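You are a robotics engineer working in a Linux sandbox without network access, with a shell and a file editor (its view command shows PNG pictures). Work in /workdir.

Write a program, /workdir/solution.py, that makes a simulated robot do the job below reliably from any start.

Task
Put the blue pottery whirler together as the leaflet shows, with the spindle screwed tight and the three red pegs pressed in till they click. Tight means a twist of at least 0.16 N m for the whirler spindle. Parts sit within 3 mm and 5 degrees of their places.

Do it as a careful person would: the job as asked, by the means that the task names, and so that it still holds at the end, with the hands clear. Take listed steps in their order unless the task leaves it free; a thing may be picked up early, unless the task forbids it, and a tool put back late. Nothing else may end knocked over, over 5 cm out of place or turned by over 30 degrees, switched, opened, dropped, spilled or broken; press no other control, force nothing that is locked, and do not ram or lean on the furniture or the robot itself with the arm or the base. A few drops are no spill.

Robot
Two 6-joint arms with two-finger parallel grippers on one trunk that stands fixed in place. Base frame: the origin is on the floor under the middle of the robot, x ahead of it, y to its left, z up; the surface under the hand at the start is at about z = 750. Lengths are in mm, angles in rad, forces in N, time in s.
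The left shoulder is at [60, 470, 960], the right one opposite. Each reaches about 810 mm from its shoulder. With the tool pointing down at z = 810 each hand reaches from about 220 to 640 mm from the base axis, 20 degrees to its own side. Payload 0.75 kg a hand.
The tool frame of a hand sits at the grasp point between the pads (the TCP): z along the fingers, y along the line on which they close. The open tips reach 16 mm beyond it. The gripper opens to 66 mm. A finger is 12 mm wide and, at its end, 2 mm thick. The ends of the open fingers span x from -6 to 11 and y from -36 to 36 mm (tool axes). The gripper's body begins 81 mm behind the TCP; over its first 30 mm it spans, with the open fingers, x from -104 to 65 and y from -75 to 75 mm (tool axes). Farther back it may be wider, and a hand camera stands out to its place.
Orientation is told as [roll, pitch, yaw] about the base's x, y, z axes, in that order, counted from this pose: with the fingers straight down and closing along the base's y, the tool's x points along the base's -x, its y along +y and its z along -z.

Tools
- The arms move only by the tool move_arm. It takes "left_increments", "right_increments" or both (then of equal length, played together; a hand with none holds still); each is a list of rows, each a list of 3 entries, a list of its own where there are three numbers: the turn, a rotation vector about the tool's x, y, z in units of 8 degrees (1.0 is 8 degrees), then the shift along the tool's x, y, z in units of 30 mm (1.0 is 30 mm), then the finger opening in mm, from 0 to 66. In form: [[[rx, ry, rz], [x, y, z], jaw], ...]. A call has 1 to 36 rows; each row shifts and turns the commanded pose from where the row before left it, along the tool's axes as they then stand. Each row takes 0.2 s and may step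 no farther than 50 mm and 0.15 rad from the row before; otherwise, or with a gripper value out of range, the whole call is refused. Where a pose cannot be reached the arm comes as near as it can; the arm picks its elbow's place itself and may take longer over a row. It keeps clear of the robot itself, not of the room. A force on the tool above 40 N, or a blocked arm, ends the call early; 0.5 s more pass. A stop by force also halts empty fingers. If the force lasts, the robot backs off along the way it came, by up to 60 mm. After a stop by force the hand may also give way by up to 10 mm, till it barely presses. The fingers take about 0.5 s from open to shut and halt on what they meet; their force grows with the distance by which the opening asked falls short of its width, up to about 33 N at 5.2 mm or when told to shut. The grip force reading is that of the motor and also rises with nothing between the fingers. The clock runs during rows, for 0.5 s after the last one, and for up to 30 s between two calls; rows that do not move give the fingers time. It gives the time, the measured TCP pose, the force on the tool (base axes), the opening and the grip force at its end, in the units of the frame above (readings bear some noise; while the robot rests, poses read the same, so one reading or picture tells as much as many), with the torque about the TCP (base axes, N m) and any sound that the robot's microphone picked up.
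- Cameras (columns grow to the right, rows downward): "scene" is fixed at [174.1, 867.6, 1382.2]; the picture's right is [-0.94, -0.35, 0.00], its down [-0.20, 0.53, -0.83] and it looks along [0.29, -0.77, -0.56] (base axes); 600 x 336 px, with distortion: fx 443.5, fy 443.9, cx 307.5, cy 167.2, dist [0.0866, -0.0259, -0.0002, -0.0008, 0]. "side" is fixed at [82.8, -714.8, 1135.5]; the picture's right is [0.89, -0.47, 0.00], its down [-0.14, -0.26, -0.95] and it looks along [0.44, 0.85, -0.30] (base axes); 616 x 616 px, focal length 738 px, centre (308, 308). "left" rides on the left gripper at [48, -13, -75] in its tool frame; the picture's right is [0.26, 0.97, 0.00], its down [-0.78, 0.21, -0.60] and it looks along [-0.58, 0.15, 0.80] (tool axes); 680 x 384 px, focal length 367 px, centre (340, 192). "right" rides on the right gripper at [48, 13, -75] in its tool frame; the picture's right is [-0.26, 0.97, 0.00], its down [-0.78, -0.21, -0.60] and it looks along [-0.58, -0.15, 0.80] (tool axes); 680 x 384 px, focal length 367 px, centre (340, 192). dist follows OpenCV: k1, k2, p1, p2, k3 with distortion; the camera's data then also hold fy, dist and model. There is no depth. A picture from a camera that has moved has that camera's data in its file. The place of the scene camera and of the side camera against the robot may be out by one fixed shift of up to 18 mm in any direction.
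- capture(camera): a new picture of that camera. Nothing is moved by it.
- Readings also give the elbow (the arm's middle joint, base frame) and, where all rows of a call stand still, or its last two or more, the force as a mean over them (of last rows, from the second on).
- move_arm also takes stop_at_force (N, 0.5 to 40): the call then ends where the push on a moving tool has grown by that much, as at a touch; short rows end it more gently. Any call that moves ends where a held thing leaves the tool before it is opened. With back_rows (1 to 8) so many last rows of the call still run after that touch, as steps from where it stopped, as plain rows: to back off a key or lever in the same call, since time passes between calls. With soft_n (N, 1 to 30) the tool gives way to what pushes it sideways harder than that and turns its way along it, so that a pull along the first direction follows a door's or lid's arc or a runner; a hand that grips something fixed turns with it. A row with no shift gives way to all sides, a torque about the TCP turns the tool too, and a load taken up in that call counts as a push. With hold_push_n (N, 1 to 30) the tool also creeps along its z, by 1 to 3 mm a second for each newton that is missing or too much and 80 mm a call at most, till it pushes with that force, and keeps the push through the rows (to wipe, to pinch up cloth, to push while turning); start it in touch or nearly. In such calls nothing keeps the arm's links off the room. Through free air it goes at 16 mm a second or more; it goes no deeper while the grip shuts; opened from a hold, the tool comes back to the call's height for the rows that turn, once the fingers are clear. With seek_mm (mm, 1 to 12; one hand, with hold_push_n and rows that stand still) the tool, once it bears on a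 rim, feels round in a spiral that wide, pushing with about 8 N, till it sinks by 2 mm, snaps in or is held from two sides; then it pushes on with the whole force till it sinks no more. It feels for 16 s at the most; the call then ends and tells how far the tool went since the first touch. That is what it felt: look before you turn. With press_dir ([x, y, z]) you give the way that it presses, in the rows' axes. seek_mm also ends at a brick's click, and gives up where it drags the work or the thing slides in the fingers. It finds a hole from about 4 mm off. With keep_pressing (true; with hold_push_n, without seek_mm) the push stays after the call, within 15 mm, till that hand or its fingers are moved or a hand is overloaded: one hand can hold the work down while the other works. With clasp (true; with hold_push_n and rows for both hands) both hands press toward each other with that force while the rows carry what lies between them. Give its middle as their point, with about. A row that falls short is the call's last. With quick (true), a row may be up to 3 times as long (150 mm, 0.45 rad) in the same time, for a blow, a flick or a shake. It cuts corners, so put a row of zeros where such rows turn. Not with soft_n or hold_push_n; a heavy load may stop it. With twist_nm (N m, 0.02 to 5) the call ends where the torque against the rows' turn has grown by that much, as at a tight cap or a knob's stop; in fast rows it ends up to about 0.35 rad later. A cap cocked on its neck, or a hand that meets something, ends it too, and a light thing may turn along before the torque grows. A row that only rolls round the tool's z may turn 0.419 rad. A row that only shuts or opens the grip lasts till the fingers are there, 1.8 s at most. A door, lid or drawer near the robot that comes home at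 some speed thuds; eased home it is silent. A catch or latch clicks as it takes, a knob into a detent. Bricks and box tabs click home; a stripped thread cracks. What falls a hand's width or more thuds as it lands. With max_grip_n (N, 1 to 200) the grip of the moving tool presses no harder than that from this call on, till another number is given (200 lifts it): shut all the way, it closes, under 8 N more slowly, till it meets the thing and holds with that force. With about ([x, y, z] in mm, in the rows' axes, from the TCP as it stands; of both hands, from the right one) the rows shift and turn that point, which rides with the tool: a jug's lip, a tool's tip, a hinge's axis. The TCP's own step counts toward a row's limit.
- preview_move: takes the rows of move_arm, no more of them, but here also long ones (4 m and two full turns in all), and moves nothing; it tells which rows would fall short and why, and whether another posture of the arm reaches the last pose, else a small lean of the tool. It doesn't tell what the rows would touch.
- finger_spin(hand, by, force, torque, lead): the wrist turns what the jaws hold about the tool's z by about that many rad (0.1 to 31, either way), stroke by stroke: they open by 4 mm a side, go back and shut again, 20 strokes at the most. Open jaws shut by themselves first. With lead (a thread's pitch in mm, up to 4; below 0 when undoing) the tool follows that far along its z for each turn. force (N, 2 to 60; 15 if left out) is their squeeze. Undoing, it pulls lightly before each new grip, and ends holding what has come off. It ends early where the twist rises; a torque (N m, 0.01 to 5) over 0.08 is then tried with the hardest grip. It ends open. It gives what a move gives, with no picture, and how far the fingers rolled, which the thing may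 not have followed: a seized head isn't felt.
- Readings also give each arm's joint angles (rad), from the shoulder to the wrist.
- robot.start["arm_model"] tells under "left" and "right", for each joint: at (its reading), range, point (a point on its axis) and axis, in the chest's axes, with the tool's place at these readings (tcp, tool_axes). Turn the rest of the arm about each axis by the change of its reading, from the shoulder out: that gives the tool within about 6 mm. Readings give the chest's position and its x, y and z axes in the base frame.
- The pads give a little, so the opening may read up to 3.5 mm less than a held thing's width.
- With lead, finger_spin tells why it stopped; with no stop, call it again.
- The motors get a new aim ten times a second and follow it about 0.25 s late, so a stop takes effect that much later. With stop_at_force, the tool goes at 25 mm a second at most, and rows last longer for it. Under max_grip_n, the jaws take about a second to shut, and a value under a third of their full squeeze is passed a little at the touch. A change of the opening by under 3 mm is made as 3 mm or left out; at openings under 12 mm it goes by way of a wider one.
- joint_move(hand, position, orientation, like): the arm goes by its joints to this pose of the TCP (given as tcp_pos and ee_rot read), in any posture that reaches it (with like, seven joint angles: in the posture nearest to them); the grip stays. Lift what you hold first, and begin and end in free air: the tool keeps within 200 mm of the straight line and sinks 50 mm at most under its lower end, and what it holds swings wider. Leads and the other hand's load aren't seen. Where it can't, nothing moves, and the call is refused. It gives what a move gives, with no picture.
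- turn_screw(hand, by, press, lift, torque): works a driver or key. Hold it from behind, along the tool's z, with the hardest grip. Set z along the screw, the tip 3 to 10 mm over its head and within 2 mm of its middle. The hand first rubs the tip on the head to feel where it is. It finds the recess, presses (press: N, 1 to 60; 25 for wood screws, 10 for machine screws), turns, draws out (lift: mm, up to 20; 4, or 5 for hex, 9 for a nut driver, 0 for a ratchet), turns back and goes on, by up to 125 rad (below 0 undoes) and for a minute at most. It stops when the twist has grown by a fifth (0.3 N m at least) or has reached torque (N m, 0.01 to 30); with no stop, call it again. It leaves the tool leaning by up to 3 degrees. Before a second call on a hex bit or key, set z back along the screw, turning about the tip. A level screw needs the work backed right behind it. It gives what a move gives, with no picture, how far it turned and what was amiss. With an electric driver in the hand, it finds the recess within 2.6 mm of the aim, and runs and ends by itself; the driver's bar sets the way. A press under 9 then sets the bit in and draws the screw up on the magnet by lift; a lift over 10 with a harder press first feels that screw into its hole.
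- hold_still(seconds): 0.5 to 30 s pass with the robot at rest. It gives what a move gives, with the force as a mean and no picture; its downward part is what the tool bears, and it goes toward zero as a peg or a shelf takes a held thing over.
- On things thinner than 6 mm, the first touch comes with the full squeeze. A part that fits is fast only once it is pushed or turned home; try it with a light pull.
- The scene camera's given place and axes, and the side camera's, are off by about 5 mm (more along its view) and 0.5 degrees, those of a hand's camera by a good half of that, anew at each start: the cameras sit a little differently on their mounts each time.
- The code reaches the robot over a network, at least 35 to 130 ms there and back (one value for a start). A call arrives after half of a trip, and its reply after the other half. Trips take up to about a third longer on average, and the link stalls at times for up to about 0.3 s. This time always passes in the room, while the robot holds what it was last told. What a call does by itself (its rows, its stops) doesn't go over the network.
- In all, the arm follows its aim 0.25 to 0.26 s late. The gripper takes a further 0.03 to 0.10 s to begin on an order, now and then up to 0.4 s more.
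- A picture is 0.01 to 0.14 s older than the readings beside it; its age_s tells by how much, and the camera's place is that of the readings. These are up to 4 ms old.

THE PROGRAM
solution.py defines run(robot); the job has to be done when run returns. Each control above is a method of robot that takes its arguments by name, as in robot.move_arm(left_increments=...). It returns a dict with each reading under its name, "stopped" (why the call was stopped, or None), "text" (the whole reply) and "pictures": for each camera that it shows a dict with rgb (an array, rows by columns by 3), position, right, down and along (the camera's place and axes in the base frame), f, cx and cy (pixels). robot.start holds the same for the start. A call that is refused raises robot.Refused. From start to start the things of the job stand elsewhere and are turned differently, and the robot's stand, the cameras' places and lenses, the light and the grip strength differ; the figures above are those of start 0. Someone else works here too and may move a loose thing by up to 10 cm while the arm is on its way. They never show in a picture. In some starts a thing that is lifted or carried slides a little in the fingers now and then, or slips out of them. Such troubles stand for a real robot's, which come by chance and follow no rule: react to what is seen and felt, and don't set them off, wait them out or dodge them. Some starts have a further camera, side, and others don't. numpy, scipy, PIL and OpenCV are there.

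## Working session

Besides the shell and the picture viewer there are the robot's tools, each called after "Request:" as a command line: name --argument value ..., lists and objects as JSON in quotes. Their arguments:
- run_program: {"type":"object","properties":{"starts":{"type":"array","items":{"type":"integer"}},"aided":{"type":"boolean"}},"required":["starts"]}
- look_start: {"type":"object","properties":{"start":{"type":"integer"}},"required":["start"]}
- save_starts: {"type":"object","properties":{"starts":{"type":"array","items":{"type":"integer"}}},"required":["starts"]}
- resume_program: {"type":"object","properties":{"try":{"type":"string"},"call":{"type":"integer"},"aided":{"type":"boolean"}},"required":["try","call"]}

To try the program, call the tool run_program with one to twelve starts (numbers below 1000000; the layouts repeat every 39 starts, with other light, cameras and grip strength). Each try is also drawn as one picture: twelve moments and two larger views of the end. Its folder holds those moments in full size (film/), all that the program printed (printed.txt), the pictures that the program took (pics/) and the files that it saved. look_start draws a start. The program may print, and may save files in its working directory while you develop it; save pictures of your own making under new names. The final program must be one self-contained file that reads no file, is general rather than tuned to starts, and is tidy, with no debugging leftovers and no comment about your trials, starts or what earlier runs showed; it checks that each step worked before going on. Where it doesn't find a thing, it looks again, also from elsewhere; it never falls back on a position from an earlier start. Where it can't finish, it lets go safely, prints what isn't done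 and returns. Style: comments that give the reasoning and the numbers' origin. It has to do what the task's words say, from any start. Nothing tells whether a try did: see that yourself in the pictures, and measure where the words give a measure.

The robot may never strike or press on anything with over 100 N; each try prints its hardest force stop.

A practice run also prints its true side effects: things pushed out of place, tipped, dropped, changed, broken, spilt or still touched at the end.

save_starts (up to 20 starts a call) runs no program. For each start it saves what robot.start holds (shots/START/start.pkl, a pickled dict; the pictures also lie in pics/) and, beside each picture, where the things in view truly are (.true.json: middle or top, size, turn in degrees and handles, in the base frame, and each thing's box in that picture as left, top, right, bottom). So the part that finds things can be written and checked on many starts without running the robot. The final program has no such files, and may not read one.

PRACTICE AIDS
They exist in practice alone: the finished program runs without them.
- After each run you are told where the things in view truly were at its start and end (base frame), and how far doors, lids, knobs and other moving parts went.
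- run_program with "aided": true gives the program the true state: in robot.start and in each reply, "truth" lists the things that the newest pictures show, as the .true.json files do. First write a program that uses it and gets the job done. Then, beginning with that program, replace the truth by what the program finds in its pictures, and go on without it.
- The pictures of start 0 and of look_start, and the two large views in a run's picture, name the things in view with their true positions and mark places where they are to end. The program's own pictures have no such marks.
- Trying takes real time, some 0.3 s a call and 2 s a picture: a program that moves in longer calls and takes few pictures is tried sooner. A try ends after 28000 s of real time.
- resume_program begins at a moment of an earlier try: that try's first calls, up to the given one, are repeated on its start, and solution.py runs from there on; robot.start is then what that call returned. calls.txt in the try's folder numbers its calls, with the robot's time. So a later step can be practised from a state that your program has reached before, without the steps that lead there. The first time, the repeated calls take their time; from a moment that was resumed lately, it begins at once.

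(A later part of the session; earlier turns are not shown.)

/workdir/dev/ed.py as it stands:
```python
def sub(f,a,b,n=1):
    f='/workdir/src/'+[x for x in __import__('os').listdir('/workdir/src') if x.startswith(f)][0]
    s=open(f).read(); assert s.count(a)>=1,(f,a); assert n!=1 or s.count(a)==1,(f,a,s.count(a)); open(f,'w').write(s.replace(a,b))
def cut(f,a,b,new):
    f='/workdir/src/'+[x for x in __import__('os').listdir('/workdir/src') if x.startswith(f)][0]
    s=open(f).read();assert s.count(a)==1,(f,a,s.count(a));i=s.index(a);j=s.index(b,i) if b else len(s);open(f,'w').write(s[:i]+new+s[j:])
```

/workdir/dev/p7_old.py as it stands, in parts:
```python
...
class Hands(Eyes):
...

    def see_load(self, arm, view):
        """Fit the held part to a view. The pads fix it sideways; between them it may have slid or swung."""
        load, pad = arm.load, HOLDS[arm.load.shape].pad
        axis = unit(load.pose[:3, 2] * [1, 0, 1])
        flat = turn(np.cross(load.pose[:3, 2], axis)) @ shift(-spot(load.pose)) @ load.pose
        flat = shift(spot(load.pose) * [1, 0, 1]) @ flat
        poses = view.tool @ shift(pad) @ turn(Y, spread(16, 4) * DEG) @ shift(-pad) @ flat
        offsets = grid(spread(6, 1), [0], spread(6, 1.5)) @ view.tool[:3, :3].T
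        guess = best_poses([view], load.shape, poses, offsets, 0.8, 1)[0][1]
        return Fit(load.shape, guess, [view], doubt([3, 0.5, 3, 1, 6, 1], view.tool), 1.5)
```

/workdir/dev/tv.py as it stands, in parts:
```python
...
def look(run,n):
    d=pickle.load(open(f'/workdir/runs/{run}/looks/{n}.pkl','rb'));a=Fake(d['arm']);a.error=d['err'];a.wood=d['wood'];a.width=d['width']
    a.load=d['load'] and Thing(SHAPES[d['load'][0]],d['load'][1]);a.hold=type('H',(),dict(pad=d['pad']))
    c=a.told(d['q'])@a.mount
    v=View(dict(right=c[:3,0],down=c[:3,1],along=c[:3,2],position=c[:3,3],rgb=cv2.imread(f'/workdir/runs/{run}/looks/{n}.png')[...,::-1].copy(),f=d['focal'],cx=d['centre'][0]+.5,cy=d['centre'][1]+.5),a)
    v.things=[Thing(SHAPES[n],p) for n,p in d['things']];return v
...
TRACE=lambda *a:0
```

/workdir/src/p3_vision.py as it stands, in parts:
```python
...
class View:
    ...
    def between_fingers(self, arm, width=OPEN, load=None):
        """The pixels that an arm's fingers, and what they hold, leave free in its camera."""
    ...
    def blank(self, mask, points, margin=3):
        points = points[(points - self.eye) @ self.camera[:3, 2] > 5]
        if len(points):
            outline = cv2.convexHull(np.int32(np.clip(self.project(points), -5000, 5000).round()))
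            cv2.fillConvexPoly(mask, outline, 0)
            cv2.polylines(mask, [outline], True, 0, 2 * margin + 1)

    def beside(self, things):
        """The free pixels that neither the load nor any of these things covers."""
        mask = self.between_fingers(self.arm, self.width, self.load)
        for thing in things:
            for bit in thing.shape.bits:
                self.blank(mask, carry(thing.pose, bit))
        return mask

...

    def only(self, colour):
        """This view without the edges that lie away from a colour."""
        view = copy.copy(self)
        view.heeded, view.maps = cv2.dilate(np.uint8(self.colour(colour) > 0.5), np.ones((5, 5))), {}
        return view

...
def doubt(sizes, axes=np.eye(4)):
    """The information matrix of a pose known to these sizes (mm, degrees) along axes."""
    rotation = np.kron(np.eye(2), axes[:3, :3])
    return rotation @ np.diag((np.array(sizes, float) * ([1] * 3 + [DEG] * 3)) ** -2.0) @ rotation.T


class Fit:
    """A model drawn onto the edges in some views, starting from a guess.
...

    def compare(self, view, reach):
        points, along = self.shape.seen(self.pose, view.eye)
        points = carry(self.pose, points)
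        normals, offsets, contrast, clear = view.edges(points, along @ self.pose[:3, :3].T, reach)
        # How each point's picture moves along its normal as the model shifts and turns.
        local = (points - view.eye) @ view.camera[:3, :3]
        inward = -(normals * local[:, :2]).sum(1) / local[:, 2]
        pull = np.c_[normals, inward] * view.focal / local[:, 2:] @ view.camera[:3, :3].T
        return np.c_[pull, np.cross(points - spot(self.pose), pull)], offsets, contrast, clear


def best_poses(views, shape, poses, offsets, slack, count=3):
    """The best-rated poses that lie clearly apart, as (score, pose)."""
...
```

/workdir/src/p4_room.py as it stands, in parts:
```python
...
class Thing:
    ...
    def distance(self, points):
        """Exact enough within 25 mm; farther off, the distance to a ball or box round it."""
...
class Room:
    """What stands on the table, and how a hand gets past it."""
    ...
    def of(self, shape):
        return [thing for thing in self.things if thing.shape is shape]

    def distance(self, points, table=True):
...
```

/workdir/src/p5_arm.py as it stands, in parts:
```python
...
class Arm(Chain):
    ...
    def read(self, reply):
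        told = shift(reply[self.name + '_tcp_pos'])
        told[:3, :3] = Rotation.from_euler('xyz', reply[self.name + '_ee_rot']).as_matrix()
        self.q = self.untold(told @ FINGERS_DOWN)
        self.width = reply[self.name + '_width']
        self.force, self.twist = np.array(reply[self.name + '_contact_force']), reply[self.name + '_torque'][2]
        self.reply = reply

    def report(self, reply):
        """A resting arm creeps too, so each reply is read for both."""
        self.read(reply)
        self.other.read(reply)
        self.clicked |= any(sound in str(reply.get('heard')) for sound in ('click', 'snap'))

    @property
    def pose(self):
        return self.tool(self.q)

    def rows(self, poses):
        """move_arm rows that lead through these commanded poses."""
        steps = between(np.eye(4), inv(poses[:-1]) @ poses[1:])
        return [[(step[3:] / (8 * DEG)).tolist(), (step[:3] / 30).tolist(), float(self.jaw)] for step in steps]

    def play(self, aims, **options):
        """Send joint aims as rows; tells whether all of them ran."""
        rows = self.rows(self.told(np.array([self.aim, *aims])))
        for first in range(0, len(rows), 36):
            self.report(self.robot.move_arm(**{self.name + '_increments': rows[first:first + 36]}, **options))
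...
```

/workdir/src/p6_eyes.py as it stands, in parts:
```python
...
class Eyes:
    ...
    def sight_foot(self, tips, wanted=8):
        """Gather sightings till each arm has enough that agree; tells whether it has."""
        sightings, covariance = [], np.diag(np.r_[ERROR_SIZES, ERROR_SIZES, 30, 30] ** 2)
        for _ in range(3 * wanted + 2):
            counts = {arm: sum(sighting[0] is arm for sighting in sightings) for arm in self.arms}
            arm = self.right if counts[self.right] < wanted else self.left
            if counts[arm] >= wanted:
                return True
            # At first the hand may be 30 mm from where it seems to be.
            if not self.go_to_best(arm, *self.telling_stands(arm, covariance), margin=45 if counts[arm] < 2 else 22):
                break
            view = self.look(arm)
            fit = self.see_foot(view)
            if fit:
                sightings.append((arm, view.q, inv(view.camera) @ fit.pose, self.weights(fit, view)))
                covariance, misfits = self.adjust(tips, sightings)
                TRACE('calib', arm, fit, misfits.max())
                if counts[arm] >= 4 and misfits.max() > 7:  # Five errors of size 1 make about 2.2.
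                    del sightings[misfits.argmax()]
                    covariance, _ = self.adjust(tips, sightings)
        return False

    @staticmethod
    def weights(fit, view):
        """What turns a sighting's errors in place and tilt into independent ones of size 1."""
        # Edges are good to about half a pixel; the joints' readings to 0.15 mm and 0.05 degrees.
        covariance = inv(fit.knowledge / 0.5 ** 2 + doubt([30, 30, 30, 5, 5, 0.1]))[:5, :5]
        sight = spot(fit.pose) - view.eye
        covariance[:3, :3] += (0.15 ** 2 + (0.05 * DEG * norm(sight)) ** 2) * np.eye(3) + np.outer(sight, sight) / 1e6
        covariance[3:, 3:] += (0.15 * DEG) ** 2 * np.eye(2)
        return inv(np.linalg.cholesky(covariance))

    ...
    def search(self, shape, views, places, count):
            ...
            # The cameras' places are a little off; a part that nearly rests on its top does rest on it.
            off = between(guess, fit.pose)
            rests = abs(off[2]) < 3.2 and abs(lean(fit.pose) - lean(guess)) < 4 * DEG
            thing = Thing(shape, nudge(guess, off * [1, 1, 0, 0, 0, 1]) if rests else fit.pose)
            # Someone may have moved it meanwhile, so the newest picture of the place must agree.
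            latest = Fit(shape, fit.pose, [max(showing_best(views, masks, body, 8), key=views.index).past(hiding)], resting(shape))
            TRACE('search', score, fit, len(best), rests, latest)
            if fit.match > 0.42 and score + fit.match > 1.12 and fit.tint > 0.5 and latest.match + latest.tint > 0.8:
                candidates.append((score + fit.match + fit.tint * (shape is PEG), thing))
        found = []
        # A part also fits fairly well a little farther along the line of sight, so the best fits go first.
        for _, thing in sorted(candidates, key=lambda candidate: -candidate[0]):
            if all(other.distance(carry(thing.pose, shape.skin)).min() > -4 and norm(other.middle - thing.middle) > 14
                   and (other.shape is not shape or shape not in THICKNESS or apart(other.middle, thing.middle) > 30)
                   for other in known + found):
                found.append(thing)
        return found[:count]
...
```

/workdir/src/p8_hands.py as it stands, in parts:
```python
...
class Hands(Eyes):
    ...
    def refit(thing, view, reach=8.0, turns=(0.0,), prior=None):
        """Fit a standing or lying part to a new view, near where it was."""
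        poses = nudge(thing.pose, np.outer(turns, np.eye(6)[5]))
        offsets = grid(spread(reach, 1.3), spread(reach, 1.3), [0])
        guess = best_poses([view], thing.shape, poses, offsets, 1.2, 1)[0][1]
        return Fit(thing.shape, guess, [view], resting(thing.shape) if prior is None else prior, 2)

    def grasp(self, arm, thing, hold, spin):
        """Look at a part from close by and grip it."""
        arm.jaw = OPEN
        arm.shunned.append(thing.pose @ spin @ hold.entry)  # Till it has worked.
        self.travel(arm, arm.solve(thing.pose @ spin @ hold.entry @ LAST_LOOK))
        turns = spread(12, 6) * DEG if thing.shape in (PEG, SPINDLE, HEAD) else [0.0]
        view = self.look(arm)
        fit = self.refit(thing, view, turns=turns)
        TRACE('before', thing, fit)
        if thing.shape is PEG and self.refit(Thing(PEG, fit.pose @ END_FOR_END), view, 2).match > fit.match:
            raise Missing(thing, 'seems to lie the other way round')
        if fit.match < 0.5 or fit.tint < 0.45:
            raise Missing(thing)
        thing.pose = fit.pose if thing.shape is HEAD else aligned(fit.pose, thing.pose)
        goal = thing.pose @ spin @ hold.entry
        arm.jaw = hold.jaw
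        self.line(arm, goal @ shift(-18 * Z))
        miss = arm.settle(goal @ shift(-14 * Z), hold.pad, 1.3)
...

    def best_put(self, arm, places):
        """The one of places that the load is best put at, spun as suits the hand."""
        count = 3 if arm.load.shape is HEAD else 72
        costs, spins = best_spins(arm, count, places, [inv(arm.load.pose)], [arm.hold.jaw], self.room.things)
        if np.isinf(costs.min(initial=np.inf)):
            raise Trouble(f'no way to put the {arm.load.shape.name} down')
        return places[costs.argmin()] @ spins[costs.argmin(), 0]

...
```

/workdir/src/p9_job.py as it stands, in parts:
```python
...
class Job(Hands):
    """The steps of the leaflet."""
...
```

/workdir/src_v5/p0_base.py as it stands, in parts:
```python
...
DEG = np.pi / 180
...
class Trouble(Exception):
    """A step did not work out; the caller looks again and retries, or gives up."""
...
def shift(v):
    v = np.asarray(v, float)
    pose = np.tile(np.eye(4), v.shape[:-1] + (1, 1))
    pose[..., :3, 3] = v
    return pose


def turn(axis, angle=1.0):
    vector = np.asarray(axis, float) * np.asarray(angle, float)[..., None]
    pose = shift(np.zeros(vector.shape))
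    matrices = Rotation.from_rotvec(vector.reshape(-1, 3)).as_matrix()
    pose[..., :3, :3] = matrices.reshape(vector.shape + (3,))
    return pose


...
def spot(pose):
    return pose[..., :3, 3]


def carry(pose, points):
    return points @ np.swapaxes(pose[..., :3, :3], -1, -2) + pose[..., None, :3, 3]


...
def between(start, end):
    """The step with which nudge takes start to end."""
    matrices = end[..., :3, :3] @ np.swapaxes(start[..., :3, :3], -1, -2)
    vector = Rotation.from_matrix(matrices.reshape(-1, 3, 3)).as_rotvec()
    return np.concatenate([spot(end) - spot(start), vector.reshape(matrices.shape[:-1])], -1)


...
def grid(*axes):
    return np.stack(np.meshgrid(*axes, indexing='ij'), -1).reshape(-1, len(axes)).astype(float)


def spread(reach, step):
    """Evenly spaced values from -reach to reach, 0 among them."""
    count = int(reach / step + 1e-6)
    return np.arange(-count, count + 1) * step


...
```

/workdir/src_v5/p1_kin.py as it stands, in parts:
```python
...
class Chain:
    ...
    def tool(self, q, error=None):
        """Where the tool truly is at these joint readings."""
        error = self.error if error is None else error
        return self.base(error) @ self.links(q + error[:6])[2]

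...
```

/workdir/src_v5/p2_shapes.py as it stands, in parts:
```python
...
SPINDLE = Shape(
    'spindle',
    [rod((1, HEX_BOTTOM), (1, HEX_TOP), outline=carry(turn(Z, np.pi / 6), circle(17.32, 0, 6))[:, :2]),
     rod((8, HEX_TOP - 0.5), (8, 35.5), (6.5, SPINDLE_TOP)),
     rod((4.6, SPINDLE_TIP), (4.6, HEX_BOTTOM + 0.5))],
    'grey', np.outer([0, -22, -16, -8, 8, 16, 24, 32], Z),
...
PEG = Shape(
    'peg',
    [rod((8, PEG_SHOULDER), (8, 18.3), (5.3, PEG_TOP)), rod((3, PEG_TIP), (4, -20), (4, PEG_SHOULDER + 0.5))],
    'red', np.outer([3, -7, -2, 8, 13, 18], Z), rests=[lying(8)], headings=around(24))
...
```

```bash
cd /workdir && export OMP_NUM_THREADS=1 && cat >> dev/pegs.py <<'EOF'
    if len(sys.argv)==2:
        for t in found+e.room.things: print(t.shape.name,spot(t.pose),t.pose[:3,2])
        for g in got: print(g[1],spot(g[2].pose),g[2].pose[:3,2],g[2].match,g[2].tint,[o.distance(carry(g[2].pose,PEG.skin)).min().round(1) for o in e.room.things])
EOF
python3 dev/pegs.py 034_start5; grep " things " runs/034_start5/trace.txt | tr '<' '\n' | grep "peg\|foot"
```

```text
034_start5 OK  + 0.89 0.71 0.89 d1 L1.8 | - 0.68 0.38 0.84 d9 L1.3
034_start5 BAD + 0.86 0.77 0.90 d1 L1.7 | - 0.69 0.66 0.86 d9 L1.7
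034_start5 BAD + 0.51 0.59 0.38 d2 L1.1 | - 0.66 0.71 0.62 d2 L1.4
peg [496.03  42.94 758.  ] [-0.82 -0.57  0.  ]
peg [520.36 143.51 758.  ] [-0.27 -0.96  0.  ]
peg [ 332.74 -209.74  758.  ] [-0.92 -0.39  0.  ]
foot [412.1   64.41 750.  ] [0. 0. 1.]
leaflet [624.64 -20.15 754.21] [0.5  0.02 0.87]
head [455.8 299.9 750. ] [0. 0. 1.]
0.8853482307279711 [520.36 143.51 756.46] [-0.27 -0.96  0.  ] 0.7142857142857143 0.8898975791433892 [np.float64(27.9), np.float64(74.1), np.float64(48.2)]
0.657170999437163 [ 332.74 -209.74  755.99] [-0.92 -0.39  0.  ] 0.7078189300411523 0.6205787781350482 [np.float64(199.4), np.float64(192.0), np.float64(427.3)]
0.8562478283648237 [496.03  42.94 756.01] [-0.82 -0.57  0.  ] 0.7747252747252747 0.9049161024433323 [np.float64(1.4), np.float64(91.2), np.float64(166.6)]
0.681551201119177 [516.49 134.84 758.51] [0.22 0.98 0.  ] 0.3790322580645161 0.8362801377726751 [np.float64(26.3), np.float64(76.9), np.float64(56.8)]
0.5138147996910636 [ 332.54 -210.53  758.62] [0.93 0.36 0.  ] 0.5911111111111111 0.3787575150300601 [np.float64(198.0), np.float64(191.5), np.float64(425.8)]
0.6948863534660941 [488.71  37.9  756.  ] [ 0.83  0.56 -0.  ] 0.6646706586826348 0.8643575418994414 [np.float64(-0.4), np.float64(96.1), np.float64(166.8)]
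foot [412.1   64.41 750.  ] z[0. 0. 1.]> 
peg [520.37 143.52 758.  ] z[-0.27 -0.96  0.  ]> 
peg [496.07  42.95 758.  ] z[-0.82 -0.57  0.  ]> 
peg [ 332.7  -209.73  758.  ] z[-0.92 -0.39  0.  ]> 
```

```bash
cd /workdir && export OMP_NUM_THREADS=1 && cat > /tmp/e8.py <<'EOF'
exec(open('/workdir/dev/ed.py').read())
cut('p8','''    @staticmethod
    def see_load(arm, view):''','''    def best_put(''','''    def see_load(self, arm, view):
        """Fit the held part to a view; tells whether it has moved. It can only slide or swing between the pads."""
        load, pad, views = arm.load, arm.hold.pad, [view]
        swings = view.tool @ shift(pad) @ turn(Y, spread(20, 4) * DEG) @ shift(-pad) @ load.pose
        rolls = turn(Z, spread(30, 10) * DEG if load.shape is SPINDLE else [0.0])
        offsets = grid(spread(9, 1), [0], spread(7.5, 1.5)) @ view.tool[:3, :3].T
        if load.shape is PEG:
            # Seen end on, a peg is easily mixed up with the bosses and pegs behind it, so its red edges count twice.
            alone = view.past(self.room.of(PEG), load=False)
            views = [alone, alone.only('red')]
        fits = [Fit(load.shape, guess, views, doubt([3, 0.5, 3, 1, 6, 1], view.tool), 1.5)
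                for _, guess in best_poses(views, load.shape, (swings[:, None] @ rolls).reshape(-1, 4, 4), offsets, 0.8, 5)]
        # Mostly it sits as before, so a fit that asks for a change has to be the better by that much.
        before = view.tool @ load.pose
        fits.append(Fit(load.shape, before, views, doubt([0.02] * 6), 1.5))
        fit = max(fits, key=lambda fit: fit.worth - norm(between(before, fit.pose) / np.repeat([100, 2], 3)))
        TRACE('load', load, inv(view.tool) @ fit.pose, fit)
        if fit.match < 0.45 or (load.shape is PEG and fit.tint < 0.75):
            raise Trouble(f'the {load.shape.name} does not lie in the fingers as it should')
        load.pose = view.load.pose = inv(view.tool) @ fit.pose
        return norm(spot(fit.pose) - spot(before)) > 2.5 or fit.pose[:3, 2] @ before[:3, 2] < np.cos(4 * DEG)

''')
cut('p3','''    def beside(self, things):''','''    def only(''','''    def beside(self, things, load=True):
        """The free pixels that none of these things covers, nor the load."""
        mask = self.between_fingers(self.arm, self.width, self.load if load else None)
        for thing in things:
            for bit in thing.shape.bits:
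                self.blank(mask, carry(thing.pose, bit))
        return mask

    def past(self, things, load=True):
        """This view, for what shows beside these things and the load."""
        view = copy.copy(self)
        view.free, view.maps = self.beside(things, load), {}
        return view

''')
sub('p3','''    def compare(self, view, reach):''','''    @property
    def worth(self):
        """What tells rival fits apart; only a peg's colour is clear enough for that."""
        return self.match + self.tint * (self.shape is PEG)

    def compare(self, view, reach):''')
sub('p6','score + fit.match + fit.tint * (shape is PEG)','score + fit.worth')
sub('p8','''        view = self.look(arm)
        fit = self.refit(thing, view, turns=turns)
''','''        view = self.look(arm).past([peg for peg in self.room.of(PEG) if peg is not thing])
        fit = self.refit(thing, view, turns=turns)
''')
sub('p8','view, 2).match > fit.match:','view, 2).worth > fit.worth:')
EOF
python3 /tmp/e8.py; cat > dev/inhand.py <<'EOF'
exec(open('/workdir/dev/tv.py').read())
import re
for run in sys.argv[2:]:
    for m in re.finditer(r'#(\d+) \S+ \S+ load <'+sys.argv[1]+r'.*?> P\[(.*?)\]z\[(.*?)\].* m(\S+)',open(f'/workdir/runs/{run}/trace.txt').read()):
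        v=look(run,int(m[1]));e=Job.__new__(Job);e.room=Room(v.things);got=[];TRACE=lambda *a:got.append(a);p0=v.arm.load.pose.copy()
        try: e.see_load(v.arm,v);t=''
        except Trouble: t='TROUBLE'
        _,_,p,f=got[0];old=np.array(m[2].split(),float);oz=np.array(m[3].split(),float)
        print(run,m[1],f'old m{m[4]} new m{f.match:.2f} t {f.tint:.2f} v{f.visible:.2f} vs old {norm(spot(p)-old):.1f}mm {np.degrees(norm(p[:3,2]-oz)):.0f}deg  vs prior {norm(spot(p-p0)):.1f}mm {np.degrees(norm((p-p0)[:3,2])):.0f}deg',t)
EOF
R=$(ls runs | grep '^03[2346]'); (python3 dev/inhand.py peg $(echo "$R" | head -11) > /tmp/p1.txt & python3 dev/inhand.py peg $(echo "$R" | tail -n +12) > /tmp/p2.txt; wait); cat /tmp/p[12].txt | wc -l; cat /tmp/p[12].txt | sort -k8 -n | head -16; echo; cat /tmp/p[12].txt | sort -k12 -n | tail -12
```

```text
109
036_start15 414 old m0.72 new m0.72 t 0.50 v0.50 vs old 0.7mm 0deg  vs prior 0.0mm 0deg TROUBLE
032_start48 394 old m0.65 new m0.65 t 0.80 v0.68 vs old 0.3mm 0deg  vs prior 0.4mm 1deg 
032_start48 398 old m0.66 new m0.71 t 0.82 v0.69 vs old 0.4mm 1deg  vs prior 1.2mm 1deg 
032_start48 412 old m0.67 new m0.68 t 0.82 v0.73 vs old 0.0mm 0deg  vs prior 7.3mm 2deg 
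036_start15 399 old m0.53 new m0.58 t 0.83 v0.74 vs old 7.8mm 31deg  vs prior 5.5mm 19deg 
036_start15 403 old m0.63 new m0.58 t 0.84 v0.74 vs old 9.4mm 29deg  vs prior 7.9mm 30deg 
034_start6 493 old m0.67 new m0.68 t 0.93 v0.74 vs old 0.2mm 0deg  vs prior 0.2mm 0deg 
032_start2 440 old m0.95 new m0.95 t 0.94 v0.52 vs old 0.0mm 0deg  vs prior 0.0mm 0deg 
032_start2 541 old m0.94 new m0.92 t 0.94 v0.50 vs old 0.2mm 0deg  vs prior 1.2mm 1deg 
032_start48 354 old m0.75 new m0.76 t 0.94 v0.82 vs old 0.0mm 0deg  vs prior 0.0mm 0deg 
033_start11 358 old m0.72 new m0.72 t 0.94 v0.81 vs old 0.0mm 0deg  vs prior 0.0mm 0deg 
034_start5 450 old m0.94 new m0.94 t 0.94 v0.48 vs old 0.0mm 0deg  vs prior 0.0mm 0deg 
036_start8 417 old m0.66 new m0.67 t 0.94 v0.69 vs old 0.1mm 0deg  vs prior 1.4mm 1deg 
036_start8 512 old m0.89 new m0.90 t 0.94 v0.46 vs old 0.0mm 0deg  vs prior 0.0mm 0deg 
036_start9 445 old m0.79 new m0.79 t 0.94 v0.85 vs old 0.0mm 0deg  vs prior 5.8mm 3deg 
036_start9 448 old m0.74 new m0.74 t 0.94 v0.85 vs old 0.0mm 0deg  vs prior 0.3mm 2deg 

033_start12 468 old m0.94 new m0.94 t 0.96 v0.48 vs old 1.1mm 1deg  vs prior 0.3mm 1deg 
034_start10 420 old m0.94 new m0.94 t 0.96 v0.50 vs old 1.2mm 1deg  vs prior 1.6mm 0deg 
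033_start12 539 old m0.73 new m0.75 t 0.96 v0.69 vs old 1.5mm 2deg  vs prior 0.9mm 1deg 
036_start9 414 old m0.94 new m0.94 t 0.96 v0.50 vs old 1.8mm 1deg  vs prior 0.9mm 1deg 
034_start6 528 old m0.91 new m0.95 t 0.96 v0.52 vs old 2.0mm 1deg  vs prior 2.0mm 1deg 
033_start11 385 old m0.94 new m0.94 t 0.96 v0.50 vs old 2.1mm 1deg  vs prior 0.8mm 1deg 
036_start8 468 old m0.94 new m0.94 t 0.96 v0.46 vs old 3.5mm 2deg  vs prior 1.7mm 1deg 
036_start15 463 old m0.84 new m0.83 t 0.96 v0.50 vs old 7.5mm 23deg  vs prior 7.5mm 23deg 
036_start15 491 old m0.83 new m0.91 t 0.95 v0.50 vs old 7.7mm 23deg  vs prior 7.7mm 23deg 
036_start15 399 old m0.53 new m0.58 t 0.83 v0.74 vs old 7.8mm 31deg  vs prior 5.5mm 19deg 
036_start15 460 old m0.83 new m0.93 t 0.95 v0.38 vs old 8.2mm 22deg  vs prior 0.8mm 1deg 
036_start15 403 old m0.63 new m0.58 t 0.84 v0.74 vs old 9.4mm 29deg  vs prior 7.9mm 30deg 
```

```bash
cd /workdir && ls src dev && wc -l src/* && cat build.sh && cat dev/ed.py && cat dev/e15.py
```

```text
dev:
aims.py
an1.py
an2.py
an3.py
an4.py
bias.py
cover.py
crops.py
dips.sh
dry.py
e1.py
e10.py
e11.py
e12.py
e13.py
e14.py
e15.py
e16.py
e17.py
e18.py
e19.py
e2.py
e20.py
e3.py
e4.py
e5.py
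e6.py
e7.py
e8.py
e9.py
ed.py
fing.py
geo1.py
geo2.py
geo3.py
geo4.py
geo5.py
geo6.py
inhand.py
kin.py
last.py
lastlook.py
ld.py
ld2.py
lg.py
noway.py
offset.py
p7_old.py
pegs.py
plan1.py
plan2.py
plan3.py
plan4.py
reach.py
sagfit.py
sfm.py
sfm_004_start0.pkl
sfm_004_start5.pkl
shapes.py
sheet.py
stiff.py
stiff2.py
sum.py
surv.py
sv.py
t.sh
top.py
tr.sh
trace.py
tv.py
views_004_start0.pkl
views_004_start5.pkl
vis.py

src:
p0_base.py
p1_kin.py
p2_shapes.py
p3_vision.py
p4_room.py
p5_arm.py
p6_eyes.py
p7_plan.py
p8_hands.py
p9_job.py
   132 src/p0_base.py
    81 src/p1_kin.py
   243 src/p2_shapes.py
   294 src/p3_vision.py
   143 src/p4_room.py
   141 src/p5_arm.py
   388 src/p6_eyes.py
   164 src/p7_plan.py
   204 src/p8_hands.py
   563 src/p9_job.py
  2353 total
#!/bin/bash
# build.sh experiment.py -> solution.py with tracing ; build.sh -> final
cd /workdir
if [ -n "$1" ]; then cat src/p?_*.py dev/trace.py $1 > solution.py; else cat src/p?_*.py | grep -v '^ *TRACE(' > solution.py; fi
python3 -m py_compile solution.py
def sub(f,a,b,n=1):
    f='/workdir/src/'+[x for x in __import__('os').listdir('/workdir/src') if x.startswith(f)][0]
    s=open(f).read(); assert s.count(a)>=1,(f,a); assert n!=1 or s.count(a)==1,(f,a,s.count(a)); open(f,'w').write(s.replace(a,b))
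def cut(f,a,b,new):
    f='/workdir/src/'+[x for x in __import__('os').listdir('/workdir/src') if x.startswith(f)][0]
    s=open(f).read();assert s.count(a)==1,(f,a,s.count(a));i=s.index(a);j=s.index(b,i) if b else len(s);open(f,'w').write(s[:i]+new+s[j:])
_run=run
def run(robot):
    try: _run(Counted(robot))
    except Exception as x: print('CRASH',repr(x),where())
    TRACE('end');save_log()
```

```bash
cd /workdir && cat src/p0* src/p1* src/p2*
```

```text
"""Put the pottery whirler together as its leaflet shows.

Order of the leaflet: foot, spindle (screwed in), washer, ball ring, washer,
head, three pegs (pressed in).

The arms are soft and their readings are degrees off, so the program first
calibrates each arm and its camera by looking at the foot from several sides.
Parts are found by fitting the edges of their models to the hand cameras'
pictures: on the table before each grip, in the fingers before each fitting,
and on the whirler afterwards. Lengths are in mm, angles in rad, forces in N.
A pose is a 4 x 4 matrix in the base frame; most helpers take stacks of them.
"""
import copy
import itertools

import cv2
import numpy as np
from numpy.linalg import inv, norm
from scipy.spatial.transform import Rotation

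X, Y, Z = np.eye(3)
DEG = np.pi / 180
TABLE = 750.0  # The task's table height; calibration makes it exact by definition.


class Trouble(Exception):
    """A step did not work out; the caller looks again and retries, or gives up."""


class Lost(Exception):
    """The job cannot be finished."""


class Missing(Trouble):
    """A part has to be looked for anew."""

    def __init__(self, thing, why='is not where it was'):
        super().__init__(f'the {thing.shape.name} {why}')
        self.thing = thing


# ------------------------------------------------------------------ geometry

def unit(v):
    return v / np.maximum(norm(v, axis=-1, keepdims=True), 1e-12)


def shift(v):
    v = np.asarray(v, float)
    pose = np.tile(np.eye(4), v.shape[:-1] + (1, 1))
    pose[..., :3, 3] = v
    return pose


def turn(axis, angle=1.0):
    vector = np.asarray(axis, float) * np.asarray(angle, float)[..., None]
    pose = shift(np.zeros(vector.shape))
    matrices = Rotation.from_rotvec(vector.reshape(-1, 3)).as_matrix()
    pose[..., :3, :3] = matrices.reshape(vector.shape + (3,))
    return pose


def frame(axes, origin):
    """The pose whose axes are nearest to the given (rounded) columns."""
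    u, _, vt = np.linalg.svd(axes)
    pose = shift(origin)
    pose[:3, :3] = u @ vt
    return pose


def spot(pose):
    return pose[..., :3, 3]


def carry(pose, points):
    return points @ np.swapaxes(pose[..., :3, :3], -1, -2) + pose[..., None, :3, 3]


def nudge(pose, step):
    """Shift a pose by step[:3] and turn it about its origin by step[3:] (base axes)."""
    moved = turn(step[..., 3:]) @ pose
    moved[..., :3, 3] = spot(pose) + step[..., :3]
    return moved


def between(start, end):
    """The step with which nudge takes start to end."""
    matrices = end[..., :3, :3] @ np.swapaxes(start[..., :3, :3], -1, -2)
    vector = Rotation.from_matrix(matrices.reshape(-1, 3, 3)).as_rotvec()
    return np.concatenate([spot(end) - spot(start), vector.reshape(matrices.shape[:-1])], -1)


def aligned(place, pose):
    """place, turned about its own z to be as like pose as it can be."""
    m = inv(place) @ pose
    return place @ turn(Z, np.arctan2(m[1, 0] - m[0, 1], m[0, 0] + m[1, 1]))


def lean(pose):
    """The angle between a pose's z and the vertical."""
    return np.arccos(np.clip(pose[..., 2, 2], -1, 1))


def apart(a, b):
    """The level distance between points."""
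    return norm((a - b)[..., :2], axis=-1)


def grid(*axes):
    return np.stack(np.meshgrid(*axes, indexing='ij'), -1).reshape(-1, len(axes)).astype(float)


def spread(reach, step):
    """Evenly spaced values from -reach to reach, 0 among them."""
    count = int(reach / step + 1e-6)
    return np.arange(-count, count + 1) * step


def around(count):
    return np.arange(count) * 2 * np.pi / count


def scattered(total, count):
    """Up to count indices, spread by the golden ratio so that no pattern is missed."""
    return np.unique(np.int32(np.arange(count) * 0.618034 % 1 * total))


def circle(radius, height, count):
    angles = around(count)
    return np.c_[radius * np.cos(angles), radius * np.sin(angles), np.full(count, float(height))]


# ---------------------------------------------------------------- kinematics

# Link lengths, the upper arm's built-in bend and the ranges are those of
# robot.start["arm_model"]. The elbow is kept from stretching and the wrist from
# straightening, because near those singular postures the arm does not follow well.
UPPER_ARM, BEND, FOREARM, HAND = 305.85, 0.196, 300.0, 199.7
LOWEST = np.array([-1.7, -1.6, 0.55, -2.7, 0.28, -2.95])
HIGHEST = np.array([1.7, 1.2, 2.7, 2.7, 2.05, 2.95])
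FINGERS_DOWN = turn(Y, np.pi)

# How far an arm may be from its model: joint zeros (the task speaks of 2 to 6
# degrees in all), the camera on its mount (half of 5 mm and 0.5 degrees, with a
# reserve), and the shoulder against the table.
ERROR_SIZES = np.r_[np.array([1.5, 1.5, 1.5, 3, 2, 2.5]) * DEG, [3.0] * 3, [0.3 * DEG] * 3, 1.0, 1.0, 3.0, [0.2 * DEG] * 2, 1e-5]


class Chain:
    """One arm's geometry: as the robot reckons it, and as calibration finds it."""

    def __init__(self, name):
        self.side = s = {'left': -1.0, 'right': 1.0}[name]
        self.shoulder = shift([60, -470 * s, 960])
        # The camera's place on the gripper, as given in the task.
        axes = [[-0.256 * s, 0.9667, 0], [-0.7756, -0.2054 * s, -0.597], [-0.577, -0.1528 * s, 0.8023]]
        self.mount = frame(np.transpose(axes), [48.2, 12.8 * s, -74.7])
        self.error = np.zeros(len(ERROR_SIZES))
        self.shunned = []  # Tool poses that have led to trouble.

    def links(self, q):
        """Elbow, wrist and tool, from the shoulder."""
        upper = turn(Z, self.side * q[..., 0]) @ turn(Y, q[..., 1] + BEND)
        elbow = upper @ shift(Z * UPPER_ARM) @ turn(Y, q[..., 2] - BEND)
        wrist = elbow @ shift(Z * FOREARM) @ turn(Z, self.side * q[..., 3])
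        tool = wrist @ turn(Y, q[..., 4]) @ turn(Z, self.side * q[..., 5]) @ shift(Z * HAND)
        return elbow, wrist, tool

    def angles(self, tool):
        """The inverse of links (elbow up, wrist bent forward), and whether it reaches."""
        wrist = spot(tool) - HAND * tool[..., :3, 2]
        cosine = ((wrist ** 2).sum(-1) - UPPER_ARM ** 2 - FOREARM ** 2) / (2 * UPPER_ARM * FOREARM)
        fold = np.arccos(np.clip(cosine, -1, 1))
        waist = np.arctan2(wrist[..., 1], wrist[..., 0])
        pitch = (np.arctan2(norm(wrist[..., :2], axis=-1), wrist[..., 2])
                 - np.arctan2(FOREARM * np.sin(fold), UPPER_ARM + FOREARM * np.cos(fold)))
        rest = turn(Y, -pitch - fold) @ turn(Z, -waist) @ tool
        return np.stack([self.side * waist, pitch - BEND, fold + BEND,
                         self.side * np.arctan2(rest[..., 1, 2], rest[..., 0, 2]), lean(rest),
                         self.side * np.arctan2(rest[..., 2, 1], -rest[..., 2, 0])], -1)

    def told(self, q):
        """The tool pose that the robot would report at these joint readings."""
        return self.shoulder @ self.links(q)[2]

    def untold(self, pose):
        return self.angles(inv(self.shoulder) @ pose)

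    def base(self, error=None):
        return nudge(self.shoulder, (self.error if error is None else error)[12:])

    def tool(self, q, error=None):
        """Where the tool truly is at these joint readings."""
        error = self.error if error is None else error
        return self.base(error) @ self.links(q + error[:6])[2]

    def lens(self, error=None):
        """The camera in the tool's frame."""
        return nudge(self.mount, (self.error if error is None else error)[6:12])

    def camera(self, q, error=None):
        return self.tool(q, error) @ self.lens(error)

    def solve(self, tool):
        """The joint readings at which the tool truly has this pose."""
        return self.angles(inv(self.base()) @ tool) - self.error[:6]

    def leeway(self, q):
        """How far inside the allowed ranges a posture lies; below 0 it is out."""
        room = np.minimum(q - LOWEST, HIGHEST - q).min(-1)
        return np.where(q[..., 2] + self.error[2] > BEND + 0.2, room, -1.0)


# -------------------------------------------------------------- part models

class Piece:
    """A convex (radius, height) profile, turned about z or swept along an outline."""

    def __init__(self, profile, outline=None, at=(0, 0), step=3.0):
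        self.profile = np.array(profile, float)
        self.at = np.r_[at, 0.0]
        self.round = outline is None
        if self.round:
            count = 72 if self.profile[:, 0].max() > 30 else 32
            # Slightly enlarged, so that the polygon's sides straddle the circle.
            outline = circle(1 + (np.pi / count) ** 2 / 2.5, 0, count)[:, :2]
        outline = np.array(outline, float)
        sides = np.roll(outline, -1, 0) - outline
        self.walls = unit(np.c_[sides[:, 1], -sides[:, 0]])
        self.widths = (self.walls * outline).sum(1)
        runs = np.roll(self.profile, -1, 0) - self.profile
        faces = unit(np.c_[runs[:, 1], -runs[:, 0]])
        real = self.profile[:, 0] + np.roll(self.profile[:, 0], -1) > 0  # The axis is no face.
        self.faces, self.levels = faces[real], (faces * self.profile).sum(1)[real]
        corners = np.array([np.c_[outline * r, np.full(len(outline), z)] for r, z in self.profile])
        normals = unit(np.array([np.c_[self.walls * a, np.full(len(outline), b)] for a, b in faces]))
        edges = []  # Point, direction, and the normals of the two faces that meet there.
        for i, j in np.ndindex(corners.shape[:2]):
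            start = corners[i, j]
            for end, other in ((corners[i, (j + 1) % len(outline)], normals[i - 1, j]),
                               (corners[(i + 1) % len(corners), j], normals[i, j - 1])):
                length = norm(end - start)
                if length > 0.3 and normals[i, j] @ other < 0.99999 and norm((start + end)[:2]) > 0.2:
                    count = max(1, int(length / step + 0.43))
                    edges += [(self.at + start + (end - start) * (k + 0.5) / count,
                               (end - start) / length, normals[i, j], other) for k in range(count)]
        self.edges = np.array(edges)
        # Convex bits that together make up the piece: one for each side, if it has a bore.
        sectors = np.concatenate([corners, np.roll(corners, 1, 1)]).swapaxes(0, 1) + self.at
        self.bits = sectors if self.profile[:, 0].min() > 0 else sectors.reshape(1, -1, 3)

    def distance(self, points):
        """At most the distance to the surface; below 0 inside."""
        points = points - self.at
        if self.round:
            radius = np.hypot(points[..., 0], points[..., 1])
        else:
            radius = (points[..., :2] @ self.walls.T - self.widths).max(-1) + 1
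        return (np.stack([radius, points[..., 2]], -1) @ self.faces.T - self.levels).max(-1)


def rod(*profile, **options):
    """A piece without a bore, from the outer points of its profile."""
    return Piece([(0, profile[0][1]), *profile, (0, profile[-1][1])], **options)


def block(half_x, half_y, bottom, top, angle=0.0, **options):
    corners = np.array([[1, -1], [1, 1], [-1, 1], [-1, -1]]) * [half_x, half_y]
    return rod((1, bottom), (1, top), outline=corners @ turn(Z, angle)[:2, :2].T, **options)


def drawn_circle(radius, height, at=(0, 0)):
    """Edges for a circle that shows on a top face, such as the dark of a hole."""
    count = int(np.clip(3 * radius, 12, 48))
    points, up = circle(radius, height, count), np.tile(Z, (count, 1))
    return np.stack([points + np.r_[at, 0], unit(np.cross(up, points)), up, -up], 1)


PROBES = np.geomspace(1, 70, 10)[:, None]  # Where along a line of sight a part may hide its own edge.


class Shape:
    """A part's model: its edges for the cameras, its body for keeping clear.

    marks are points on it that show its colour. rests lists how it can lie on
    a flat top (the pose over the touched point, for heading 0); headings is how
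    many different headings the search tries.
    """

    def __init__(self, name, pieces, colour=None, marks=(), drawn=(), rests=(np.eye(4),), headings=(0.0,)):
        self.name, self.pieces, self.colour = name, pieces, colour
        self.marks, self.rests, self.headings = np.array(marks, float), np.array(rests), np.array(headings)
        edges = list(drawn)
        for piece in pieces:
            bare = np.ones(len(piece.edges), bool)
            for other in pieces:
                if other is not piece:
                    bare &= other.distance(piece.edges[:, 0]) > 0.05
            edges.append(piece.edges[bare])
        self.edges = np.vstack(edges)
        # Creases of under 60 degrees are too faint to count on, except as outlines.
        self.sharp = (self.edges[:, 2] * self.edges[:, 3]).sum(1) < 0.52
        self.planes = (self.edges[:, 2:] * self.edges[:, :1]).sum(2)
        self.low, self.high = self.edges[:, 0].min(0), self.edges[:, 0].max(0)
        self.middle = (self.low + self.high) / 2
        self.radius = norm(self.edges[:, 0] - self.middle, axis=1).max()
        self.skin = self.edges[scattered(len(self.edges), 120), 0]
        self.bits = [bit for piece in pieces for bit in piece.bits]

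    def distance(self, points):
        return np.min([piece.distance(points) for piece in self.pieces], 0)

    def poses(self, headings):
        return (turn(Z, headings)[:, None] @ self.rests).reshape(-1, 4, 4)

    def slants(self):
        """Poses about its middle in which it may lie when it has fallen on something."""
        if len(self.headings) > 1:
            turns = (turn(Z, self.headings)[:, None] @ turn(Y, (90 + spread(60, 15)) * DEG)).reshape(-1, 4, 4)
            turns = np.r_[turns, turn(Y, [0, np.pi])]
        else:
            turns = turn(np.concatenate([circle(14 * k * DEG, 0, max(1, 5 * k)) for k in range(4)]))
        return turns @ shift(-self.middle)

    def seen(self, pose, eye, most=None):
        """Points and directions (own frame) of the edges that show from eye."""
        points, along = self.edges[:, 0], self.edges[:, 1]
        eye = carry(inv(pose), eye[None])[0]
        a, b = (self.edges[:, 2:] @ eye > self.planes).T
        shows = np.flatnonzero((a != b) | (a & self.sharp))
        if most:
            shows = shows[scattered(len(shows), most)]
        probes = points[shows, None] + unit(eye - points[shows])[:, None] * PROBES
        shows = shows[(self.distance(probes) > -0.15).all(1)]
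        return points[shows], along[shows]


def lying(height, rise=0.0):
    """A pin-like part on its side, its top end toward +x and raised by the angle rise."""
    return shift(Z * height) @ turn(Y, np.pi / 2 - rise)


# The parts' dimensions were measured in close pictures of them. Foot, head, rings
# and board have their origin in the middle of their underside; spindle and peg
# have it half way along, with z toward the end that is up in the whirler.
FOOT_TOP, FOOT_BOSS = 42.0, 24.0
SPINDLE_TIP, HEX_BOTTOM, HEX_TOP, SPINDLE_TOP = -37.0, -28.0, -12.0, 37.0
PEG_TIP, PEG_SHOULDER, PEG_TOP = -21.0, -10.2, 21.0
HEAD_TOP, HUB = 40.0, 21.0
BOSSES = circle(56, HEAD_TOP, 3)
BOARD_TOP, POST_TOP = 18.0, 26.0
POSTS = np.array([[x, -30, POST_TOP] for x in (-90, -15, 60)], float)

FOOT = Shape(
    'foot',
    [rod((68, 0), (68, 13.3), (61, 19.7), (50, 23.6), (36, 26.4), (24, 28.3)),
     Piece([(6.7, 27), (FOOT_BOSS, 27), (FOOT_BOSS, 39.5), (21.8, FOOT_TOP), (6.7, FOOT_TOP)])],
    'blue', np.r_[circle(58, 21, 10), circle(36, 27, 6)], [drawn_circle(5.24, 39.5)])
# The spindle lies on its hexagon. Its shaft rests on the same top (8 degrees
# down), or on the board's edge (12 degrees up), where it may have rolled onto a corner.
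SPINDLE = Shape(
    'spindle',
    [rod((1, HEX_BOTTOM), (1, HEX_TOP), outline=carry(turn(Z, np.pi / 6), circle(17.32, 0, 6))[:, :2]),
     rod((8, HEX_TOP - 0.5), (8, 35.5), (6.5, SPINDLE_TOP)),
     rod((4.6, SPINDLE_TIP), (4.6, HEX_BOTTOM + 0.5))],
    'grey', np.outer([0, -22, -16, -8, 8, 16, 24, 32], Z),
    rests=[lying(13.3, -8 * DEG), lying(21, 12 * DEG), lying(22.5, 12 * DEG) @ turn(Z, 30 * DEG)], headings=around(36))
PEG = Shape(
    'peg',
    [rod((8, PEG_SHOULDER), (8, 18.3), (5.3, PEG_TOP)), rod((3, PEG_TIP), (4, -20), (4, PEG_SHOULDER + 0.5))],
    'red', np.outer([3, -7, -2, 8, 13, 18], Z), rests=[lying(8)], headings=around(24))
END_FOR_END = shift((PEG_SHOULDER + PEG_TOP) * Z) @ turn(X, np.pi)  # Leaves a peg's red body where it is.
WASHER = Shape(
    'washer', [Piece([(8.5, 1), (9.5, 0), (18.4, 0), (19, 0.6), (19, 6.4), (18.4, 7), (9.5, 7), (8.5, 6)])],
    'grey', circle(16, 7, 10))
# The ball ring's cage is 5.3 thick; its balls stand out to 8.
BALL_RING = Shape(
    'ball ring', [Piece([(8.5, 1.35), (18.4, 1.35), (19, 1.95), (19, 6.05), (18.4, 6.65), (8.5, 6.65)])],
    'warm', circle(17.5, 6.65, 10))
THICKNESS = {WASHER: 7.0, BALL_RING: 8.0}
# The head's round pieces are searched for first, because they need no heading.
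RIM = Shape('rim', [Piece([(66, 26), (80, 26), (80, HEAD_TOP), (66, HEAD_TOP)]), rod((HUB, 0), (HUB, HEAD_TOP))],
            'grey', np.r_[[HEAD_TOP * Z], circle(14, HEAD_TOP, 3), circle(70, HEAD_TOP, 12)])
HEAD = Shape(
    'head',
    RIM.pieces
    + [block(23.5, 3.65, 30, HEAD_TOP, angle, at=middle[:2], step=5)
       for angle, middle in zip(around(3), -circle(43, 0, 3))]
    + [block(14, 3.65, 30, HEAD_TOP, angle, at=middle[:2], step=5)
       for angle, middle in zip(around(3), circle(33.5, 0, 3))]
    + [Piece([(4.8, 26), (11, 26), (11, HEAD_TOP), (4.8, HEAD_TOP)], at=boss[:2]) for boss in BOSSES],
    'grey', RIM.marks, headings=around(90)[:30])
BOARD = Shape(
    'board', [block(125, 60, 0, BOARD_TOP, step=8)]
    + [rod((14, BOARD_TOP), (14, POST_TOP), (6, POST_TOP + 5), at=post[:2], step=30) for post in POSTS],
    drawn=[drawn_circle(r, BOARD_TOP, (x, 30)) for x, r in ((-90, 4.6), (-30, 4.6), (30, 4.6), (95, 5.3))],
    headings=around(120))
# The leaflet is 420 wide and 306 tall, and leans back by 30 degrees from its lower edge.
LEANING = shift(5 * Z) @ turn(Y, 30 * DEG)
SHEET = Shape('sheet', [block(1, 210, 0, 306, step=14)], 'grey', grid([-1], spread(200, 50), [12, 150]),
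              rests=[LEANING], headings=spread(21, 3) * DEG)
LEAFLET = Shape('leaflet', [block(70, 210, 0, 306, at=(69, 0), step=14)])  # With the stand behind it.

# A finger as its outline in the hand's camera gives it: corners as x, distance out
# from the jaw's face, z. It is a wedge whose middle lies 2.6 off the tool's axis,
# with a round lump at its root.
PAD_X, FINGERTIP, OPEN = 2.6, 16.0, 66.0
WEDGE = np.array([[PAD_X + side * x, out, z] for side in (-1, 1) for x, out, z in
                  ((5.1, 0, FINGERTIP), (5.1, 2.8, FINGERTIP), (28.5, 6.8, -62), (22, 34.3, -62))])
LUMP = np.array([[x, out, z] for out in (8, 34) for x, z in ((0, -48), (24, -45), (32, -53), (34, -66), (0, -66))])


def both_fingers(points, width):
    return np.array([(points + Y * width / 2) * [1, side, 1] for side in (-1, 1)])


class Group:
    """Things that stand together, as one model to fit; its frame is that of the first."""

    colour = None

    def __init__(self, things):
        self.members = [(thing.shape, inv(things[0].pose) @ thing.pose) for thing in things]

    def seen(self, pose, eye, most=None):
        edges, inner_eye = [], carry(inv(pose), eye[None])
        for shape, place in self.members:
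            points, along = shape.seen(pose @ place, eye)
            edges.append((carry(place, points), along @ place[:3, :3].T))
        points, along = (np.concatenate(column) for column in zip(*edges))
        probes = points[:, None] + unit(inner_eye - points)[:, None] * PROBES
        shows = np.all([shape.distance(carry(inv(place), probes)) > -0.5 for shape, place in self.members], (0, 2))
        return points[shows], along[shows]


class OpenFingers:
    """The open fingers as a model to fit: they show how the camera sits on its hand."""

    colour = None

    @staticmethod
    def seen(pose, eye, most=None):
        eye = carry(inv(pose), eye[None])
        points, along = [], []
        for corners in both_fingers(WEDGE, OPEN):
            rays = corners - eye
            outline = corners[cv2.convexHull(np.float32(rays[:, :2] / rays[:, 2:]), returnPoints=False)[:, 0]]
            for start, end in zip(outline, np.roll(outline, -1, 0)):
                points += list(np.linspace(start, end, 2 + int(norm(end - start) ** 0.7 * 2.5))[1:-1])
                along += [unit(end - start)] * (len(points) - len(along))
        near_tip = np.flatnonzero(np.array(points)[:, 2] > -30)
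        if most:
            near_tip = near_tip[scattered(len(near_tip), most)]
        return np.array(points)[near_tip], np.array(along)[near_tip]
```

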